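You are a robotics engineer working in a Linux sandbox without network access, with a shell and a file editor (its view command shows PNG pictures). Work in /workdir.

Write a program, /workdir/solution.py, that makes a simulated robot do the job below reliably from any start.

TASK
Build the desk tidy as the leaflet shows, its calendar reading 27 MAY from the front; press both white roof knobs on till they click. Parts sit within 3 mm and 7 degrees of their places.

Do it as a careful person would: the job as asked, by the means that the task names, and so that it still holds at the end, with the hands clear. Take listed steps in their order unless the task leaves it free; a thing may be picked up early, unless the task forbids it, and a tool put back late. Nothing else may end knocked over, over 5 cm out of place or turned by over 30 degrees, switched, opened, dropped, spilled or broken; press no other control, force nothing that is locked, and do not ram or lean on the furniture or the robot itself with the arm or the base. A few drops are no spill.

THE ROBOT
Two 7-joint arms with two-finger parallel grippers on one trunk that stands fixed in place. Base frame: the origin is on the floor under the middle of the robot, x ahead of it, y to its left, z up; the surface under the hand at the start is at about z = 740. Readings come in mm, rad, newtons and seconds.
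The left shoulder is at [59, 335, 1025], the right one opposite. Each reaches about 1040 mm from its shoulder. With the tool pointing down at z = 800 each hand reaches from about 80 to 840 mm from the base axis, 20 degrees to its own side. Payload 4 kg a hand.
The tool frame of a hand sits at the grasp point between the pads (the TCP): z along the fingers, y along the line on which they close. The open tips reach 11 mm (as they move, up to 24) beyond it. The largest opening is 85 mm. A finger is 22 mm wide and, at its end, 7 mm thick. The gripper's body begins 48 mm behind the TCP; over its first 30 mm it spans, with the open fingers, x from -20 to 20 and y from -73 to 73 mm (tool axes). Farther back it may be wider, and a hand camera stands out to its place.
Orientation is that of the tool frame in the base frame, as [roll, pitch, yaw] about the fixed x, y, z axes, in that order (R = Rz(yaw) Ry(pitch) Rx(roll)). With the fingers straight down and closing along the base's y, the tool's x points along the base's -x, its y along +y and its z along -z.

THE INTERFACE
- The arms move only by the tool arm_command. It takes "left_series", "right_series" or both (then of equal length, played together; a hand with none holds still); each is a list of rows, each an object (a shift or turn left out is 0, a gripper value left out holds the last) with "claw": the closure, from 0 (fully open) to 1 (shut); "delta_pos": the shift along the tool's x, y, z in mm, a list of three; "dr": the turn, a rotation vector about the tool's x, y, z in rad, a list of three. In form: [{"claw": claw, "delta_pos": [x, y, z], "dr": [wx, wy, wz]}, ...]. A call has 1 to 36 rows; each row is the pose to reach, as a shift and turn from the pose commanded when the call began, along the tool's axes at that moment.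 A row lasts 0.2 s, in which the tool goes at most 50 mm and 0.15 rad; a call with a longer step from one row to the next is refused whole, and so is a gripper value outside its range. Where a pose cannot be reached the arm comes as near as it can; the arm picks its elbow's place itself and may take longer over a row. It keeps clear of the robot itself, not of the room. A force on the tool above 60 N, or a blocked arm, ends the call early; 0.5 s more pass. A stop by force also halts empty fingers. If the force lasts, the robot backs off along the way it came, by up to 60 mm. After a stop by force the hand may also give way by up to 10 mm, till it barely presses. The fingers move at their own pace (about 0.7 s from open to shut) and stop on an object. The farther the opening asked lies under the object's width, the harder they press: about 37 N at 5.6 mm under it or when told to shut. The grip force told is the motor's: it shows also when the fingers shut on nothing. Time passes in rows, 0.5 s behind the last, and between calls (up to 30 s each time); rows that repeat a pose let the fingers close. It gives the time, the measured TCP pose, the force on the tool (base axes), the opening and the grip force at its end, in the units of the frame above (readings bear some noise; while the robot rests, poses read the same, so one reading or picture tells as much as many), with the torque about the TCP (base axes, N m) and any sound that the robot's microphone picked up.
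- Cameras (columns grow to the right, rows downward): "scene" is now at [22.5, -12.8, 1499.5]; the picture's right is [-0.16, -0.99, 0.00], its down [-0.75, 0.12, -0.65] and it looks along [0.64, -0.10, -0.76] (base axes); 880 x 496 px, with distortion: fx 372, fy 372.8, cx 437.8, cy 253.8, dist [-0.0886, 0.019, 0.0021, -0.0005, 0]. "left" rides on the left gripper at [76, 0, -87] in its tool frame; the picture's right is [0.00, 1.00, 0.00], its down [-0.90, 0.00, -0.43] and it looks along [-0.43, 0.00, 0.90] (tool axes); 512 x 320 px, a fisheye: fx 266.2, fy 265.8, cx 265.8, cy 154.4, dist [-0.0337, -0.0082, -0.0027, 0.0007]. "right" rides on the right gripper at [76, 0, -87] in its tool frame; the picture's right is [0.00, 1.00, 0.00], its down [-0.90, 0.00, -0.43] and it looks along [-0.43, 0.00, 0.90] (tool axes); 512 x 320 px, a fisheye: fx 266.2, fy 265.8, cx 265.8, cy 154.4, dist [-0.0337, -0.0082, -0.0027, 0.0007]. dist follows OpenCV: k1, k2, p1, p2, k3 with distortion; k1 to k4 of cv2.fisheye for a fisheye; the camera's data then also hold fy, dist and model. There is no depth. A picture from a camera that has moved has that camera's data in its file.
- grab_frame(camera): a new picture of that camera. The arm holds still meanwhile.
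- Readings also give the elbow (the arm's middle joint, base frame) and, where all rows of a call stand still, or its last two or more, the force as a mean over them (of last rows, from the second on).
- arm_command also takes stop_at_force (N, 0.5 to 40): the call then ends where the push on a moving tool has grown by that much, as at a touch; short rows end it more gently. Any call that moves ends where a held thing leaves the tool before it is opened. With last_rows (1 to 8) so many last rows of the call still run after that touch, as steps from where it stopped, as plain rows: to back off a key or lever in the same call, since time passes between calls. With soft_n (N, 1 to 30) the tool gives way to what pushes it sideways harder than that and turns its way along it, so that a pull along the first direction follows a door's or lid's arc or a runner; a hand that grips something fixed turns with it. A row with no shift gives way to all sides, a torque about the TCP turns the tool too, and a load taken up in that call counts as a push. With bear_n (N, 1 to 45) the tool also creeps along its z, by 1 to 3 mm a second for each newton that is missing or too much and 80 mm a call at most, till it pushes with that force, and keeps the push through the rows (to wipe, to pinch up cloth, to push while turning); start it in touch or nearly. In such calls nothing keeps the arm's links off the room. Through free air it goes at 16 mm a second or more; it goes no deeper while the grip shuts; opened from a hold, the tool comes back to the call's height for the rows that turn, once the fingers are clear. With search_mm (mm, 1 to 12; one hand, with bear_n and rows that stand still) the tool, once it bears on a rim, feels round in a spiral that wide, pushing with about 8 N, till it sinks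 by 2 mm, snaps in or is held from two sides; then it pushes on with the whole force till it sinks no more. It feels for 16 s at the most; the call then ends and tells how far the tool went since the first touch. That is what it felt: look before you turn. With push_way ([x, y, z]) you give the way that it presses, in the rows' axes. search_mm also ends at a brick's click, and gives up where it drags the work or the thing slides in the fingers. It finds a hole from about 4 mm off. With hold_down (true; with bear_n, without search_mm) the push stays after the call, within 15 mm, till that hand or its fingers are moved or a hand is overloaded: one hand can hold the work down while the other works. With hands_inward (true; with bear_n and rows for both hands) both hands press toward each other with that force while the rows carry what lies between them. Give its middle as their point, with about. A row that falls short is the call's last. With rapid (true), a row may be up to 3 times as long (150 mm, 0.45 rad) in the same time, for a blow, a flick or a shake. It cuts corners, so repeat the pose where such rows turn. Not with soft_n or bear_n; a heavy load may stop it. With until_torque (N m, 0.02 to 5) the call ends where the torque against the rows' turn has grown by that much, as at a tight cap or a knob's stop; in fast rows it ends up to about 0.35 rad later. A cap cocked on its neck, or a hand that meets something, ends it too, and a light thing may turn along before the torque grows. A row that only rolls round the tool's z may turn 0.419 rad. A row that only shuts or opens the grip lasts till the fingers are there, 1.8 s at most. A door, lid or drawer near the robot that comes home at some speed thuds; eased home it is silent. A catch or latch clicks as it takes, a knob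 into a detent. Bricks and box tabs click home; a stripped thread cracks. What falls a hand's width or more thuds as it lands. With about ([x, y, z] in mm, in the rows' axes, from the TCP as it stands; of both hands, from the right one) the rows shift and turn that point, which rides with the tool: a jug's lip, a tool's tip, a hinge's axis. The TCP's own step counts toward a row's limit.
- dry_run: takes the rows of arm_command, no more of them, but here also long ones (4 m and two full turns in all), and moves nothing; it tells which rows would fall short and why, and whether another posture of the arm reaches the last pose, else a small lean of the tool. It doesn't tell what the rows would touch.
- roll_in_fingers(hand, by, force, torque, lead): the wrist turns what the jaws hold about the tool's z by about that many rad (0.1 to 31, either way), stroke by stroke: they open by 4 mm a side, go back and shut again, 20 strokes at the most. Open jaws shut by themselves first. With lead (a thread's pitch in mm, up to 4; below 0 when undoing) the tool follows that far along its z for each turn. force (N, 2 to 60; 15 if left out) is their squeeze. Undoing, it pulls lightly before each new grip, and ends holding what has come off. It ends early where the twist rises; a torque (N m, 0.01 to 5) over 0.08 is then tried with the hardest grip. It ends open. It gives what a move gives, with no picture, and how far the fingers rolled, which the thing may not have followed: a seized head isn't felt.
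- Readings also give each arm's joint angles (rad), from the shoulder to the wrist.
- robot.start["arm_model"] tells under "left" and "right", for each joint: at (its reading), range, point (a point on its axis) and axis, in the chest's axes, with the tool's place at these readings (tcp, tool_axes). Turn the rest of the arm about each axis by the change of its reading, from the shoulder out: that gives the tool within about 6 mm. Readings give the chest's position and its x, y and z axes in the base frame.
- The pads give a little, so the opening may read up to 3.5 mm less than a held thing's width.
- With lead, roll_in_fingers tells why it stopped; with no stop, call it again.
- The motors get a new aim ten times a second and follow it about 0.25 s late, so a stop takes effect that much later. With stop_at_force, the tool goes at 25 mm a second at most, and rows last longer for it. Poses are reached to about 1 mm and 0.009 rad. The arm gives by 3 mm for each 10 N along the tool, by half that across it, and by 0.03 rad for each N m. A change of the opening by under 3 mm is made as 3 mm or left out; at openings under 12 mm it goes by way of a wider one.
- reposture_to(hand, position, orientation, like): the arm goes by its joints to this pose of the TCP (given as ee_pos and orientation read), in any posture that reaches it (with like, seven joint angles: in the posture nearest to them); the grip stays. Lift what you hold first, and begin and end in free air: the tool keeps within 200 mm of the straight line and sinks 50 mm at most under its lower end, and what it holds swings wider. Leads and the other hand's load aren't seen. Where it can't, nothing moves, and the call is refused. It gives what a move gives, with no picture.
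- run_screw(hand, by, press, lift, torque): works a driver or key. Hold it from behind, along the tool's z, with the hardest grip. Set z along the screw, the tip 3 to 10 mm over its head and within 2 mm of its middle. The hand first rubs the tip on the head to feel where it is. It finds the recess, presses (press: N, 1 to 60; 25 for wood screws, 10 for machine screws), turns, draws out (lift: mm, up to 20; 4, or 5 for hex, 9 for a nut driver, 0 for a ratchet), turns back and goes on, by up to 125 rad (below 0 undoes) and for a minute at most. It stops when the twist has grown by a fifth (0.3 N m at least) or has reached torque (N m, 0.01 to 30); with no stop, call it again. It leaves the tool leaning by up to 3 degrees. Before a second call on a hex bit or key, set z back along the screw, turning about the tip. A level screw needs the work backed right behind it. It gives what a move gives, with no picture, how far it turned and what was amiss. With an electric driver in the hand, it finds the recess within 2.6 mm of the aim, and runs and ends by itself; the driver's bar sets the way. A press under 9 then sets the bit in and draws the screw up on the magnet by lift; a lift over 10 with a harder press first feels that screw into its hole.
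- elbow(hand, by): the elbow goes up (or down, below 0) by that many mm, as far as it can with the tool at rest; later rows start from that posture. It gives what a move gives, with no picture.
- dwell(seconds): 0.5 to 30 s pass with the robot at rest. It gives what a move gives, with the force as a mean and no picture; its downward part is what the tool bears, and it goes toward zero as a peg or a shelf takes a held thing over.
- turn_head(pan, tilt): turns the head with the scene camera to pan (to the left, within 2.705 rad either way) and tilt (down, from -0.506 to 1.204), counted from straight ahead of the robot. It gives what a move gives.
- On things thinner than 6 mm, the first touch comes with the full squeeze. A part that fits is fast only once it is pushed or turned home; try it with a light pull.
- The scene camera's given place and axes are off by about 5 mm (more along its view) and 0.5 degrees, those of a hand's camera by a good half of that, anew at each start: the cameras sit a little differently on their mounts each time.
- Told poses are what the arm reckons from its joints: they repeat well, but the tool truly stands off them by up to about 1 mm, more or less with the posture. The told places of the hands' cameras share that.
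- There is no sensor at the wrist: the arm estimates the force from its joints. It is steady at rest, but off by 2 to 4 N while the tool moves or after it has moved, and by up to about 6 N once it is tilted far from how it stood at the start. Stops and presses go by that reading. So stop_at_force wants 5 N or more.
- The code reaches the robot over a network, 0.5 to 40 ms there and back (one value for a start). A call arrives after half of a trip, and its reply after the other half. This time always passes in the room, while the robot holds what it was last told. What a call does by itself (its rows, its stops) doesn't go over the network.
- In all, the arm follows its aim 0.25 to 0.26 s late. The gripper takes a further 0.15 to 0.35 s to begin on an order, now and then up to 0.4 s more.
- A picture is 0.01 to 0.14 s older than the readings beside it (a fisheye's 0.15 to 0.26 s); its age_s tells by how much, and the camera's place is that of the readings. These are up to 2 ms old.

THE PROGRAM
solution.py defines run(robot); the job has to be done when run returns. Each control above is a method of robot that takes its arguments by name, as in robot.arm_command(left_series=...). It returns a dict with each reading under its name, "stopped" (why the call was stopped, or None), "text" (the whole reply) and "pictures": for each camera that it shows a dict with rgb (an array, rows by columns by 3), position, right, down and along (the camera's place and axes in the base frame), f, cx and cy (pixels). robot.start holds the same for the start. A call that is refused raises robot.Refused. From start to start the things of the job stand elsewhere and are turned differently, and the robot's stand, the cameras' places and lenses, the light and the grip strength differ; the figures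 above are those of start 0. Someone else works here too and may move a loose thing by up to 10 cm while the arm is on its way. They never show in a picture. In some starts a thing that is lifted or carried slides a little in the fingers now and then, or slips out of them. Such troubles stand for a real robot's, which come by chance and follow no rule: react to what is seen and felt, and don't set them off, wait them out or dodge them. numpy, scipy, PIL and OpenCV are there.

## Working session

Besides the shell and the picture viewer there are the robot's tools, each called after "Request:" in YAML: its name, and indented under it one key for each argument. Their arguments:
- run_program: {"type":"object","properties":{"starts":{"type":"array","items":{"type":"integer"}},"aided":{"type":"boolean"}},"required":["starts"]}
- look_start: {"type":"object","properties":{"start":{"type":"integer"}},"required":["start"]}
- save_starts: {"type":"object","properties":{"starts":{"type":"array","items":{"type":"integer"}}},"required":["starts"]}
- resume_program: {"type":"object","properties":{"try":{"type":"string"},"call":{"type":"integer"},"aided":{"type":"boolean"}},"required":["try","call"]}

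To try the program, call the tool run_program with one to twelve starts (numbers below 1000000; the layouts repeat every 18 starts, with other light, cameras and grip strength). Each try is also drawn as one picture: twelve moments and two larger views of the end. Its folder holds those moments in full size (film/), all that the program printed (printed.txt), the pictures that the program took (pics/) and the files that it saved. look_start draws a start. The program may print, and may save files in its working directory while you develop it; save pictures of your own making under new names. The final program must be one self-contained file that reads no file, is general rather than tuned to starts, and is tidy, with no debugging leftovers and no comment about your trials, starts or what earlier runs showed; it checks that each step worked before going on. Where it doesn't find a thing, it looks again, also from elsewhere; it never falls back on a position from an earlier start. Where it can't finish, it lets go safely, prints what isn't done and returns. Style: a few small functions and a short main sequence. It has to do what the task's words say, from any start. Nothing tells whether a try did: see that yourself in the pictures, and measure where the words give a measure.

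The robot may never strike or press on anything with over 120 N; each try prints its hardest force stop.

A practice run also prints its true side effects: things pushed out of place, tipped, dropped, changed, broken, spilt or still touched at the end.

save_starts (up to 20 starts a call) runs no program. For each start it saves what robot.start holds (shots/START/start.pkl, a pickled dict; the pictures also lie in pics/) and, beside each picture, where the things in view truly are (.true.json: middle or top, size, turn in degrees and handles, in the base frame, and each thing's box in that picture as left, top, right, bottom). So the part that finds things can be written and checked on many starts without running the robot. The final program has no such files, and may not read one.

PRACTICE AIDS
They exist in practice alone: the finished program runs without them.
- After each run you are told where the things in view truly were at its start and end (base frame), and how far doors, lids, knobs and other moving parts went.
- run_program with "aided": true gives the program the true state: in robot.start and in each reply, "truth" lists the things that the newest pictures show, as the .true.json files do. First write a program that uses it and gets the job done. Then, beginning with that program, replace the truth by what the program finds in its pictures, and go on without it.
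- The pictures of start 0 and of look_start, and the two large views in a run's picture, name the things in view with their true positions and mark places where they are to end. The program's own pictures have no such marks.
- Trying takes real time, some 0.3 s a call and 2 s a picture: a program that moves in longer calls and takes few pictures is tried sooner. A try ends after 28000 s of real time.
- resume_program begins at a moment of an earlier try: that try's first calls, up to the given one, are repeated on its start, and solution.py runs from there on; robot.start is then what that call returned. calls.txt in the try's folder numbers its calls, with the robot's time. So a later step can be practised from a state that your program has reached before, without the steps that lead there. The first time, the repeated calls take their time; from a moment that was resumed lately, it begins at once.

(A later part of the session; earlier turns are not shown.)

```bash
cd /workdir/dev; cat src/50_find.py src/60_plan.py
```

```text
# ---------------------------------------------------------------- finding things

def spot(desk, view, bodies, rest, headings, count=3, span=16, outline=None):
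    """Likely poses for a body and its children anywhere on the table, as (score, pose), best first."""
    outline, known, found = outline or bodies[0].shape, desk.things(*bodies), []
    covered = np.maximum(view.cover([body for body in known if body is not desk.mat], 4),
                         view.cover(known, 15, ["paper"]))
    like = np.max([view.likeness(c) for c in set(outline.colours) - {None}], axis=0) * (1 - covered)
    rest = pose(-put(rest, outline.middle) * [1, 1, 0]) @ rest
    for _, place in blobs(view, like, outline, raised(rest, TABLE_TOP + 3), desk.table)[:count]:
        starts = [pose([*place[:2], desk.floor(place)], Z * a * DEG) @ rest for a in headings]
        found += search(view, bodies, starts, span, known)[:1]
    return sorted(found, key=lambda f: -f[0])


def polish(desk, view, bodies, T):
    """Sets a body that stands level to the pose near T that suits one view best."""
    root, others = bodies[0], desk.things(*bodies)
    root.T = search(view, bodies, [turned(T, a * DEG) for a in (-4, -2, 0, 2, 4)], 12, others)[0][1]
    pivot = Body(None, pose(root.T[:3, 3]))
    models = [Body(body.shape, inv(pivot.T) @ body.T, pivot) for body in bodies]
    fit([view], models, {pivot: [5, 5, 0.1, 1e-4, 1e-4, 0.05]}, others, (3, 2, 1.5))
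    root.T = models[0].T


def overview(desk, pan=-0.05):
    """A picture of the whole table from the head, with the arms out of the way."""
    for arm in desk.arms:
        desk.park(arm)
    desk.robot.turn_head(pan=pan, tilt=0.9)
    picture = desk.robot.grab_frame(camera="scene")["pictures"]["scene"]
    desk.head_turn = picture_pose(picture)[:3, :3]
    return View(picture, picture_pose(picture), desk.head, [arm.bodies(arm.T)[0] for arm in desk.arms])


def find_leaflet(desk, view):
    """Finds the leaflet that leans at the back, in a copy of the view that is rid of the fine print."""
    plain, leaflet, results = copy.copy(view), desk.leaflet, []
    plain.rgb = cv2.morphologyEx(view.rgb, cv2.MORPH_CLOSE, np.ones((13, 13)))
    plain.logs, plain.maps, others = np.log(plain.rgb + 4), {}, desk.things(leaflet)
    for x, y in itertools.product((160, 200), (-30, 50, 130)):
        starts = [desk.table.T @ pose([x, y, 0], Z * a * DEG) @ spin(Y, 29.5 * DEG) for a in range(-9, 10, 3)]
        leaflet.T = search(plain, [leaflet], starts, 40, others)[0][1]
        edges = fit([plain], [leaflet], {leaflet: [8, 8, 0.1, 0.003, 0.01, 0.05]}, others, (6, 4, 2, 1.5))
        results.append((share(edges), leaflet.T))
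    leaflet.T = max(results, key=lambda r: r[0])[1]


def find_furniture(desk, view):
    """Finds the table, the mat, the rack, the base, the back wall and the leaflet; tells whether all were seen."""
    table, rack, wall = desk.table, desk.rack, desk.parts["back wall"]
    table.T = search(view, [table], [pose([x, y, TABLE_TOP]) for x in (570, 650, 730) for y in (-80, 0, 80)], 44)[0][1]
    fit([view], [table], {table: [20, 20, 0.1, 1e-4, 1e-4, 0.01], desk.head: [4, 4, 6, 0.008, 0.008, 0.008]})
    racked = [Body(desk.parts[name].shape, T, rack) for name, T in RACKED.items()]
    load = Shape([(-120, 110, -92, 38, 0, 70, colour) for colour in ("teal", "purple", "yellow", "pink")])
    for bodies, height, headings, outline in (([desk.mat], 0, range(-12, 13, 3), None),
                                              ([rack, *racked], 12, range(-135, -44, 5), load),
                                              ([desk.base], 13, range(0, 180, 4), None),
                                              ([wall, Body(STAND, np.eye(4), wall)], 12, range(-130, -50, 4), None)):
        found = spot(desk, view, bodies, pose(Z * height), headings, 2, 30, outline)
        if not found or found[0][0] < 0.03:
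            return False
        polish(desk, view, bodies, found[0][1])
        for name, body in zip(RACKED, racked * (bodies[0] is rack)):
            desk.parts[name].T = desk.parts[name].home = body.T
    desk.stand.T = wall.home = wall.T
    find_leaflet(desk, view)
    return True


def headings_for(shape):
    return [0] if shape is KNOB else range(0, 90 if np.ptp(shape.size) == 0 else 360, 10)


def survey(desk):
    """Finds everything roughly with the head's camera."""
    for pan in (-0.05, 0.15, -0.25):
        view = overview(desk, pan)
        if find_furniture(desk, view):
            return find_loose(desk, view)
    raise Trouble("the kit is not in sight")


def find_loose(desk, view):
    """Finds the parts that lie about, plain colours before those that could be mistaken."""
    loose = [part for part in desk.parts.values() if part.home is None and not part.placed]
    for part in loose:
        part.local = None
    for part in sorted(loose, key=lambda p: (p.shape.colours[-1] not in ("pink", "green", "blue"), -p.shape.size[:2].prod())):
        found = spot(desk, view, [part], part.shape.rests[0], headings_for(part.shape), 4)
        if found and found[0][0] > 0.02:
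            polish(desk, view, [part], found[0][1])


Fitted = namedtuple("Fitted", "edges least hue T")


def refine(views, shape, T, pivot, leeway, others=()):
    """Fits a shape to the views from pose T, moving it about a pivot; gives its mean and least share of edges."""
    pivot = Body(None, pivot)
    model = Body(shape, inv(pivot.T) @ T, pivot)
    leeway = leeway[:3] + [1e-4] * 3 if shape is KNOB else leeway
    fit(views, [model], {pivot: leeway}, others, (6, 5, 4, 3, 2, 2, 1.5, 1.5))
    shares = [share(fit([view], [model], {pivot: STILL}, others, (1.5,))) for view in views]
    return Fitted(np.mean(shares), min(shares), hue_share(views, model, others), model.T)


def bedded(desk, shape, T):
    """The pose nearest to T in which a shape lies flat on the table or the mat."""
    rest, middle = max(shape.rests, key=lambda R: R[2, :3] @ T[2, :3]), put(T, shape.middle)
    M = T @ inv(rest)
    flat = spin(Z, np.arctan2(M[1, 0] - M[0, 1], M[0, 0] + M[1, 1])) @ rest
    return pose([*(middle - put(flat, shape.middle))[:2], desk.floor(middle)]) @ flat


def settle(desk, views, part, guesses):
    """Fits a part to the views from each guess, resting firmly if it may; keeps the best pose if it is a good one."""
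    def fits(T):
        racked, found = part.is_racked(T), []
        firm, lean = (raised(T, part.home[2, 3] - T[2, 3]), 0.04) if racked else (bedded(desk, shape, T), 0.001)
        for U, leeway, bonus in (T, [5, 5, 5, 0.04, 0.04, 0.1], 0), (firm, [5, 5, 0.1, lean, lean, 0.1], 0.08):
            if misfit(U, T) < 20:
                result = refine(views, shape, U, pose(put(U, shape.middle)), leeway, desk.things(part))
                sound = put(result.T, shape.box_corners)[:, 2].min() > TABLE_TOP - 2.5
                found.append((sound * (result.edges + bonus) * (result.hue + 0.6), result))
        return found

    shape, by_merit = part.shape, lambda pair: pair[0]
    guesses = [pose(T[:3, 3]) for T in guesses] if shape is KNOB else guesses
    best = max((pair for T in guesses for pair in fits(T)), key=by_merit)
    if 0.35 * (shape is not KNOB) < best[1].edges < 0.8:
        best = max([best, *(pair for kick in np.r_[AXES, -AXES] for pair in fits(best[1].T @ pose(4 * kick)))], key=by_merit)
    if best[1].edges > 0.35 and not part.is_racked(best[1].T):
        best = max([best, *(pair for S in shape.flips[0] for pair in fits(best[1].T @ S))], key=by_merit)
    merit, (edges, least, hue, T) = best
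    NOTE("settle", part.name, edges, least, hue, put(T, shape.middle), T[2, :3])
    if not merit or least < 0.25 or edges + min(2 * hue, 0.5) < 1.05:
        return False
    twins = [T, *(T @ S for S in shape.flips[1] if not part.prints)]
    part.parent, part.local = None, max(twins, key=lambda U: U[2, 2] > -0.1)
    return True


def read_prints(desk, views, part):
    """Turns a bar's or a cube's pose to the one that its printed faces show, if they are clear; tells if they are."""
    ways = CUBE_WAYS if np.ptp(part.shape.size) == 0 else BAR_WAYS
    scores = [legibility(views, Body(part.shape, part.T @ S), part.prints, desk.things(part)) for S in ways]
    second, best = np.sort(scores)[-2:]
    NOTE("prints", part.name, best, second, np.argmax(scores))
    if best < max(second + 0.25, 0.3):
        return False
    part.T = part.T @ ways[np.argmax(scores)]
    return True


def recognise(desk, views, part):
    """Measures a part that is in the views near where it is believed to be."""
    wobble = [0] if part.shape is KNOB else range(-6, 7, 3) if part.racked else range(-18, 19, 6)
    flips = [S for S in part.shape.flips[0] if S[2, 2] > 0 and not part.racked]
    starts = [turned(part.T @ S, a * DEG, part.shape.middle) for S in [np.eye(4), *flips] for a in wobble]
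    return settle(desk, views, part, [search(view, [part], starts, 24, desk.things(part))[0][1] for view in views[:2]])


def handiest(desk, point):
    """The arm to look at a point with."""
    return min(desk.arms, key=lambda arm: np.linalg.norm((point - arm.shoulder)[:2]) + 80 * (arm.aim is arm.rest))


def looks_at(desk, arm, body, distance, variety=1.0):
    """Takes the hand to one viewpoint of a body after another, passing over those that it cannot get to."""
    for T in itertools.islice(desk.viewpoints(arm, body, distance, variety), 7):
        try:
            desk.travel(arm, T, OPEN)
            yield T
        except Mishap as why:
            NOTE("viewpoint", why)


def views_of(desk, point, distance, count):
    """Pictures of a point from well different sides."""
    arm = handiest(desk, point)
    for _ in itertools.islice(looks_at(desk, arm, Body(KNOB, pose(point)), distance, 1.5), count):
        yield desk.look(arm)


def lookouts(desk, near):
    """Ever wider views of the table: about a point, from the head, then all over with the hands."""
    if near is not None:
        yield from views_of(desk, np.r_[near[:2], TABLE_TOP + 30], 290, 2)
    yield overview(desk)
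    for y, x in itertools.product((-450, -230, 0, 230, 450), (-280, -70, 140)):
        yield from views_of(desk, put(desk.table.T, [x, y, 30]), 300, 1)


def sightings(desk, part, views):
    """Places where something like a missing part shows: the plain ones as they are seen, the faint ones last."""
    def likelihood(place):
        return 1 if part.lost_at is None else 1 + np.exp(-((place - part.lost_at)[:2] ** 2).sum() / 130 ** 2)

    shape, faint, tried = part.shape, [], []
    for view in itertools.chain(views, lookouts(desk, part.lost_at), [None]):
        peaks = sorted(faint, key=lambda peak: -peak[0])[:12]
        if view:
            like = np.max([view.unexplained(c, desk.things(part)) for c in set(shape.faces[1])], axis=0)
            peaks = blobs(view, like, shape, raised(shape.rests[0], TABLE_TOP + 3), desk.table)
            peaks = sorted(((score * likelihood(place), place) for score, place in peaks), key=lambda peak: -peak[0])[:3]
            NOTE("blobs", *[(s, int(p[0]), int(p[1])) for s, p in peaks])
            faint, peaks = faint + peaks, [peak for peak in peaks if peak[0] > 0.3]
        for _, place in peaks:
            if sum(np.linalg.norm(place - other) < 30 for other in tried) < 1 + (view is None):
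                tried.append(place)
                yield place


def rummage(desk, part, views):
    """Looks for a part that is not where it was, and measures it however it lies; gives the views of it."""
    part.parent, part.local = None, None
    for place in sightings(desk, part, views):
        views = []
        for view in views_of(desk, place + 15 * Z, 170 + min(part.shape.size.max(), 140) / 1.5, 4):
            views.append(view)
            guesses = locate(views, part.shape, place, desk.table, desk.things(part))
            if not guesses:
                break
            if len(views) > 2 and settle(desk, views, part, guesses):
                return views
    raise Trouble(f"the {part.name} is not to be found")


def find(desk, part):
    """Measures where and how a part lies, looking further afield if need be; gives the views of it."""
    views, seen = [], False
    if part.local is not None:
        arm, part.lost_at = handiest(desk, part.middle), part.middle
        for _ in itertools.islice(looks_at(desk, arm, part, 160 + part.shape.size.max() / 2), 2):
            views = desk.stereo(arm) + views
            seen = recognise(desk, views, part)
            if seen or hue_share(views, part, desk.things(part)) < 0.1:
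                break
    views = views if seen else rummage(desk, part, views[:1])
    more = views_of(desk, part.middle, 170, 4)
    while part.prints and not read_prints(desk, views, part):
        views = [next(more, None), *views]
        if not views[0]:
            raise Mishap("its faces cannot be read")
    return views


def measure_tidy(desk, views, camera=None):
    """Fits the base and the parts in it to the views; gives the share of their edges that agree."""
    tidy = desk.tidy()
    for part in tidy[1:]:
        part.local = part.seat
    free = {desk.base: [4, 4, 0.5, 0.002, 0.002, 0.04], **({camera: MOUNT} if camera else {})}
    others = desk.things(*tidy)
    fit(views, tidy, free, others, (10, 8, 6, 5, 4, 3) if camera else (5, 4, 3))
    edges = fit(views, tidy, {**free, **{part: [0.15] * 3 + [0.003] * 3 for part in tidy[1:]}}, others, (2, 1.5, 1.5))
    NOTE("tidy", share(edges), np.round([share([e]) for e in edges], 1), desk.base.T[:3, 3], heading(desk.base.T) / DEG)
    return share(edges)


def find_tidy(desk, views, camera=None):
    """Like measure_tidy, after a search round the believed pose; the bare base may also lie the other way round."""
    tidy, results = desk.tidy(), []
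    T, mount = desk.base.T, views[0].camera.local
    for flip in (0, 180) if len(tidy) == 1 else (0,):
        views[0].camera.local = mount
        starts = [turned(T, (flip + a) * DEG) for a in range(-6, 7, 2)]
        desk.base.T = search(views[0], tidy, starts, 24, desk.things(*tidy))[0][1]
        results.append((measure_tidy(desk, views, camera), desk.base.T, views[0].camera.local))
    edges, desk.base.T, views[0].camera.local = max(results, key=lambda r: r[0])
    return edges > 0.5


def calibrate(desk, arm):
    """Measures the base, and how a hand's camera sits on its mount, from several views."""
    for _ in range(3):
        views, places = [], itertools.islice(desk.viewpoints(arm, desk.base, 240, 4), 5)
        for T in sorted(places, key=lambda T: arm.posture(T)[6]):
            desk.travel(arm, T, OPEN)
            views.append(desk.look(arm))
        if len(views) > 2 and find_tidy(desk, views, arm.camera):
            return NOTE("mount", arm.name, len(views), twist(arm.camera.T) / [1, 1, 1, DEG, DEG, DEG])
        arm.camera.local = np.eye(4)
        spot_tidy(desk)
    raise Trouble("the base is not to be found")


def correct_survey(desk, shift):
    """Shifts all that only the head's camera has seen by the error that it made on the base."""
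    if np.linalg.norm(shift) < 25:
        desk.head.local = desk.head.local @ pose(shift @ desk.head_turn)
        for body in [desk.table, *desk.things(desk.base)]:
            body.T = pose(shift) @ body.T


def check_tidy(desk, views):
    """Measures the tidy in the views, or else finds out where it has gone."""
    before = desk.base.T
    if measure_tidy(desk, views) < 0.5 and not find_tidy(desk, views):
        desk.base.T = before
        spot_tidy(desk)
        raise Mishap("the tidy is no longer where it was")


def spot_tidy(desk):
    """Finds the tidy anew, roughly, with the head's camera."""
    view, tidy = overview(desk), desk.tidy()
    starts = [pose([x, y, 0]) @ turned(desk.base.T, a * DEG)
              for x in (-70, 0, 70) for y in (-70, 0, 70) for a in range(-40, 41, 8)]
    polish(desk, view, tidy, search(view, tidy, starts, 36, desk.things(*tidy))[0][1])


# ---------------------------------------------------------------- planning

# The part is taken at one pose and left at another: in its place (final), with the other hand (then), or on the table.
Step = namedtuple("Step", "arm grip opening take leave final then")


def let_go_width(span):
    return min(max(span + 7, 12), OPEN)


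def free_spots(desk, part):
    """A roomy spot on the table in front of each arm."""
    spots = np.mgrid[300:760:12, -500:500:12, TABLE_TOP:TABLE_TOP + 1].reshape(3, -1).T
    spare = np.minimum(desk.free_space(part)(spots) - np.linalg.norm(part.shape.size) / 2, 55)
    return [spots[np.argmax(6 * spare - np.linalg.norm(spots[:, :2] - [480, y], axis=1))] for y in (-230, 230)]


def leeways(part):
    """Poses that the closing fingers may bring a part into, each with its angle to them and a fee.

    At the edge of the reach a loose part may be turned a little, and the back wall leant in its stand.
    """
    if not part.racked:
        return [(turned(part.T, a * DEG, part.shape.middle), a, abs(a) / 3) for a in (0, 15, -15, 30, -30)]
    leans = (0, 3, -3, 6, -6) if part.shape is BACK_WALL else (0,)
    return [(part.T @ spin(X, a * DEG), a, a * a / 5) for a in leans]


class Planner:
    """Ways to bring a part to its place.

    Its poses are where it lies, where it goes, and where it can be laid down; each option is an arm with a grip.
    The costs of taking and leaving it at each pose with each option are tabled, and struck out as they prove unfit.
    """

    def __init__(self, desk, part):
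        self.desk, self.part, self.checked = desk, part, {}
        starts, slack, fees = zip(*leeways(part))
        goals, self.spots = [desk.goal(part) @ S for S in part.same], free_spots(desk, part)
        stages = [pose(at, Z * a * DEG) @ rest for at in self.spots for a in range(0, 360, 45) for rest in part.shape.rests]
        self.poses, self.options = np.array([*starts, *goals, *stages]), list(itertools.product(desk.arms, part.grips))
        kinds = np.repeat([0, 1, 2], [len(starts), len(goals), len(stages)])
        self.is_start, self.is_goal, self.slack = kinds == 0, kinds == 1, np.r_[slack, np.zeros(len(kinds) - len(slack))]

        tools = self.poses[:, None] @ np.array([grip.T for grip in part.grips])
        slant = np.arccos(np.clip(-tools[..., 2, 2], -1, 1))
        upright = slant < 1.15
        costs = np.full((len(kinds), 2, len(part.grips)), np.inf)
        for i, arm in enumerate(desk.arms):
            T, start = tools[upright], self.is_start[np.nonzero(upright)[0]]
            costs[:, i][upright] = (arm.strain(T) + arm.strain(raised(T, max(desk.lift(part), 70))) + 2 * slant[upright] ** 2
                                    + start * (0.3 * arm.detour(T) + 2 * (arm.aim is arm.rest)))
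        costs = costs.reshape(len(kinds), -1) + [grip.cost for _, grip in self.options]
        costs[self.is_start] += np.c_[list(fees)] + [2 * part.tried[option] + part.tried[arm] / 2
                                                     for option, (arm, _) in enumerate(self.options)]
        lowest = np.stack([(self.poses[:, 2, :3] @ put(grip.T, gripper(round(grip.width)).box_corners).T).min(1)
                           for grip in part.grips] * 2, 1) + self.poses[:, 2, 3:] - TABLE_TOP
        self.drop = np.maximum(1.5 - lowest, 0) * ~self.is_goal[:, None]
        is_hold = np.tile(np.arange(len(part.grips)) < len(part.holds), 2)
        self.take = np.where(~self.is_goal[:, None] & (self.drop < 1.2), costs, np.inf)
        self.leave = np.where(np.where(self.is_goal[:, None], is_hold, ~self.is_start[:, None] & (self.drop < 8)),
                              costs + self.drop / 2, np.inf)

    def opening(self, node, grip):
        angle = abs(self.slack[node]) * DEG
        return min(grip.width / np.cos(angle) + 22 * np.tan(angle) + 16, OPEN)

    def fits(self, grip, T, width):
        """Whether the hand, with the grip's pose T on the part, comes in along its fingers without touching the part."""
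        hands = [Body(gripper(round(w)), T @ pose(-Z * back)) for w, back in ((grip.width + 1, 0), (width, 0), (width, 20))]
        return Body(self.part.shape, np.eye(4)).clearance(hands, 2) > -0.3

    def can_turn(self, node, grip):
        """Whether the closing fingers would swing the part round, and neither jam on it nor pass over it."""
        corners, reach = self.part.shape.corners, tip_reach(self.opening(node, grip) - 16)
        tips = put(self.poses[node] @ grip.T, [[-11, 0, reach], [11, 0, reach]])
        return (tips[:, 2].max() < put(self.poses[node], corners)[:, 2].max() - 3.5
                and grip.width * np.tan(abs(self.slack[node]) * DEG) < 0.4 * np.ptp(corners @ grip.T[:3, 0]))

    def can_take(self, node, option):
        arm, grip = self.options[option]
        T, width = self.poses[node] @ grip.T, self.opening(node, grip)
        hands = [Body(gripper(round(width)), raised(T, rise)) for rise in (0, 12, 25, 50)]
        lying = Body(self.part.shape, self.part.T if self.is_start[node] else self.poses[node])
        return ((not self.slack[node] or self.can_turn(node, grip)) and self.fits(grip, grip.T, width)
                and lying.clearance(hands, 2) > 0.2 and self.desk.room(hands, self.part, enough=2) > 0.2
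                and not self.desk.crowds(arm, T))

    def can_leave(self, node, option):
        (arm, grip), goal = self.options[option], self.desk.goal(self.part)
        T = raised(self.poses[node] @ grip.T, self.drop[node, option])
        way = [goal @ W @ inv(goal) @ T for W in self.part.way] if self.is_goal[node] else [T]
        hands = [Body(gripper(round(grip.width)), T) for T in way] + [Body(gripper(round(let_go_width(grip.width))), way[-1])]
        return (arm.strain(np.array([*way, raised(way[-1], 120 * self.is_goal[node])])).max() < np.inf
                and self.desk.room(hands, self.part, enough=2) > 0.2 and not self.desk.crowds(arm, T))

    def holds_up(self, table, node, option):
        """Checks an entry of take or leave, and strikes it out if it is unfit."""
        key = table is self.take, node, option
        if key not in self.checked:
            self.checked[key] = (self.can_take if table is self.take else self.can_leave)(node, option)
            table[node, option] += 0 if self.checked[key] else np.inf
        return self.checked[key]

    def step(self, a, option, b):
        arm, grip = self.options[option]
        self.part.tried.update([option, arm])
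        NOTE("plan", self.part.name, arm.name, "slack", self.slack[a], "w", grip.width, "final", self.is_goal[b],
             "tilts", np.degrees(np.arccos(-np.array([(self.poses[n] @ grip.T)[2, 2] for n in (a, b)]).clip(-1, 1))).round())
        return Step(arm, grip, self.opening(a, grip), self.poses[a], raised(self.poses[b], self.drop[b, option]),
                    self.is_goal[b], None)

    def by_table(self, picks, unfinished=np.inf):
        """The first step of the best way with so many picks at most; at a cost, the way may end on the table."""
        for _ in range(3000):
            values = [np.where(self.is_goal, 0, unfinished)]
            for _ in range(picks):
                onward = (self.leave + values[-1][:, None]).min(0)
                best = (self.take + onward).min(1) + 12
                values.append(np.minimum(best, values[0]))
            node, steps = np.argmin(best[self.is_start]), []
            if best[node] == np.inf:
                return None
            for value in values[-2::-1]:
                option = np.argmin(self.take[node] + (self.leave + value[:, None]).min(0))
                steps.append((node, option, np.argmin(self.leave[:, option] + value)))
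                node = steps[-1][2]
                if value[node] == values[0][node]:
                    break
            if all([self.holds_up(self.take, a, option) & self.holds_up(self.leave, b, option) for a, option, b in steps]):
                return self.step(*steps[0])

    def can_pass(self, first, second):
        """Whether one hand can take the part from the other without their touching."""
        giving, taking = ([Body(gripper(round(min(grip.width + more, OPEN))), grip.T @ pose(-Z * back))
                           for more, back in ((0, 0), (16, 0), (16, 25))] for grip in (first, second))
        return (all(hand.clearance(taking[:2], 6) >= 6 for hand in giving) and giving[0].clearance(taking[2:], 6) >= 6
                and self.fits(second, second.T, min(second.width + 16, OPEN)))

    def by_hand(self):
        """The best way to take the part with one hand and pass it to the other, which sets it in."""
        turns = Rotation.from_euler("ZYZ", list(itertools.product(range(0, 360, 30), range(0, 181, 45), range(0, 360, 45))), True)
        airs = np.array([pose(at + 170 * Z, R) @ pose(-self.part.shape.middle) for at in self.spots for R in turns.as_matrix()])
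        takes, leaves = self.take[self.is_start], np.where(self.is_goal[:, None], self.leave, np.inf)
        firsts, seconds = (np.flatnonzero(table.min(0) < np.inf) for table in (takes, leaves))
        strains = {o: arm.strain(airs @ grip.T) + arm.strain(airs @ grip.T @ pose(-Z * BACK_OFF)) + 3 * (airs @ grip.T)[:, 2, 2]
                   for o, (arm, grip) in enumerate(self.options) if o in firsts or o in seconds}
        pairs = sorted((takes[:, o].min() + leaves[:, p].min() + (strains[o] + strains[p]).min(), o, p)
                       for o, p in itertools.product(firsts, seconds) if self.options[o][0] is not self.options[p][0]
                       and self.options[o][1].T[:3, 2] @ self.options[p][1].T[:3, 2] < 0.4)
        for cost, o, p in pairs:
            (giver, first), (taker, second) = self.options[o], self.options[p]
            a, b = takes[:, o].argmin(), leaves[:, p].argmin()
            if cost < np.inf and self.holds_up(self.take, a, o) and self.holds_up(self.leave, b, p) and self.can_pass(first, second):
                for i in np.argsort(strains[o] + strains[p])[:12]:
                    limbs = [arm.limbs(np.nan_to_num(arm.posture(airs[i] @ grip.T))) for arm, grip in (self.options[o], self.options[p])]
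                    if (strains[o][i] + strains[p][i] < np.inf and self.desk.room([limbs[0][2], limbs[1][2]], self.part) > 20
                            and all(link.clearance(limbs[1 - k], 30) >= 30 for k in (0, 1) for link in limbs[k][:2])):
                        NOTE("handover", cost, airs[i][:3, 3], (airs[i] @ first.T)[:3, 2], (airs[i] @ second.T)[:3, 2])
                        then = self.step(b, p, b)._replace(take=airs[i])
                        return self.step(a, o, a)._replace(leave=airs[i], then=then)


def plan(desk, part):
    """The first step of the handiest way to bring a part to its place."""
    ways = Planner(desk, part)
    step = ways.by_table(2) or ways.by_hand() or ways.by_table(4, 100)
    if step is None:
        raise Mishap("there is no way to grip it")
    return step


def drag_route(desk):
    """Poses that slide and turn the tidy, round the loose parts, till it faces the robot within easy reach."""
    cell, turn = 12, 10 * DEG
    here = np.r_[desk.base.T[:2, 3], heading(desk.base.T)]
    grid = here + np.moveaxis(np.mgrid[-26:27, -26:27, 0:36], 0, -1) * [cell, cell, turn]
    rim = np.array([x + 1j * y for x in np.linspace(-130, 130, 27) for y in np.linspace(-46, 46, 10)
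                    if abs(x) == 130 or abs(y) == 46])
    rim = rim * np.exp(1j * grid[..., 2:]) + (grid @ [1, 1j, 0])[..., None]
    gaps = desk.free_space(*desk.tidy())(np.stack([rim.real, rim.imag], -1)).min(-1)
    toll = 0.2 + 300 * np.exp(-gaps / 5)
    off = np.hypot(grid[..., 0] - 480, grid[..., 1] - 10) / cell
    askew = np.abs(np.angle(np.exp(1j * (grid[..., 2] + np.pi / 2)))) / turn
    value = ending = 0.5 * off ** 2 + 6 * askew ** 2 + 6 * toll
    moves = np.moveaxis(np.mgrid[-1:2, -1:2, -1:2], 0, -1)
    lengths = np.linalg.norm(moves * [1, 1, 1.5], axis=-1)
    for _ in range(120):
        value = np.minimum(value, toll + ndimage.grey_erosion(value, structure=-lengths, mode="wrap"))
        value[[0, -1]], value[:, [0, -1]] = 1e9, 1e9
    path, moves, lengths = [np.array([26, 26, 0])], moves.reshape(-1, 3), np.where(lengths, lengths, np.inf).ravel()
    while value[tuple(path[-1] % value.shape)] < ending[tuple(path[-1] % value.shape)] and len(path) < 120:
        path.append(path[-1] + moves[np.argmin(value[tuple(((path[-1] + moves) % value.shape).T)] + lengths)])
    NOTE("drag", len(path), "gaps", [int(gaps[tuple(p % value.shape)]) for p in path[::3]], grid[tuple(path[-1] % value.shape)] / [1, 1, DEG])
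    path = ndimage.uniform_filter1d(np.array([path[0], *path, path[-1]], float) - path[0], 3, 0, mode="nearest")
    return [pose([x, y, desk.base.T[2, 3]], Z * a) for x, y, a in here + path * [cell, cell, turn]]
```

```bash
cd /workdir/dev; sed -n '/^109@208 =====/,/^189@/p' ../runs/018_start30/log.txt | cut -c1-170 | head -40; echo ------; sed -n '/^156@267/,$p' ../runs/018_start31/log.txt | cut -c1-170 | head -40
```

```text
109@208 ===== rails 6
115@212 settle left knob 0.68 0.53 0.10 [476.87 239.09 746.92] [-0. -0.  1.]
115@212 blobs (1.33,539,223) (0.77,425,244) (0.68,539,286)
118@217 locate 2.20
121@223 locate 1.19
124@234 locate 0.39
124@234 settle left knob 0.20 0.05 0.27 [618.33 222.27 791.21] [-0.  0.  1.]
127@240 locate 0.41
127@240 settle left knob 0.24 0.00 0.07 [600.28 258.89 819.46] [0. 0. 1.]
130@247 locate 2.13
133@252 locate 0.41
136@260 locate 0.28
136@260 settle left knob 0.07 0.00 0.39 [541.55 252.93 792.42] [-0.  0.  1.]
139@274 locate 0.06
142@280 locate 2.24
147@287 locate 0.81
150@295 locate 0.66
150@295 settle left knob 0.19 0.00 0.24 [527.53 232.69 845.11] [-0.  0.  1.]
154@306 locate 0.35
154@306 settle left knob 0.16 0.00 0.25 [612.18 368.14 791.76] [-0. -0.  1.]
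157@311 blobs (0.76,614,214) (0.62,476,238) (0.39,629,319)
160@314 locate 2.09
165@325 locate 1.95
170@340 locate 0.66
170@340 settle left knob 0.27 0.12 0.30 [639.86 258.37 802.72] [-0. -0.  1.]
175@354 locate 0.64
175@354 settle left knob 0.24 0.12 0.35 [638.01 264.58 815.31] [ 0. -0.  1.]
180@362 locate 1.93
183@370 locate 0.83
186@382 locate 0.23
186@382 settle left knob 0.12 0.00 0.00 [570.34 235.12 831.55] [0. 0. 1.]
189@392 locate 0.46
------
156@267 rolled [-2.3 -1.5  2.4] None 8.40
164@275 settle left knob 0.95 0.93 0.04 [519.1 226.4 747.3] [-0. -0.  1.]
164@275 blobs (0.88,598,326) (0.38,520,221) (0.32,562,299)
168@279 locate 2.07
173@286 locate 1.95
176@294 locate 1.42
176@294 settle left knob 0.18 0.00 0.55 [621.48 334.7  784.4 ] [ 0. -0.  1.]
179@311 locate 1.39
179@311 settle left knob 0.16 0.00 0.57 [621.77 335.71 790.35] [-0.  0.  1.]
182@316 locate 1.69
185@323 locate 0.84
188@334 locate 0.50
188@334 settle left knob 0.18 0.12 0.22 [592.59 294.78 780.15] [ 0. -0.  1.]
191@349 locate 0.34
191@349 settle left knob 0.16 0.05 0.15 [597.67 279.84 789.69] [0. 0. 1.]
194@357 locate 2.17
199@363 locate 1.49
202@373 locate 0.94
202@373 settle left knob 0.17 0.09 0.28 [622.87 278.34 764.5 ] [ 0. -0.  1.]
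207@392 locate 0.78
207@392 settle left knob 0.16 0.00 0.53 [613.83 287.03 775.74] [-0.  0.  1.]
210@398 blobs (0.63,622,302) (0.53,475,170) (0.21,424,98)
213@402 locate 2.14
218@410 locate 1.44
223@422 locate 1.40
223@422 settle left knob 0.26 0.23 0.59 [622.47 291.91 778.03] [-0.  0.  1.]
228@439 locate 1.24
228@439 settle left knob 0.18 0.00 0.45 [626.09 326.61 777.84] [-0. -0.  1.]
231@445 locate 1.88
234@450 locate 0.82
237@460 locate 0.32
237@460 settle left knob 0.23 0.00 0.00 [559.93 207.54 814.29] [0. 0. 1.]
240@474 locate 0.24
240@474 settle left knob 0.21 0.00 0.00 [564.02 199.91 819.03] [-0. -0.  1.]
243@483 blobs (0.59,616,335) (0.57,640,407) (0.52,481,182)
246@487 locate 2.23
251@499 locate 1.83
256@516 locate 1.11
256@516 settle left knob 0.13 0.12 0.45 [640.88 431.69 787.89] [0. 0. 1.]
256@525 CRASH Traceback (most recent call last):
```

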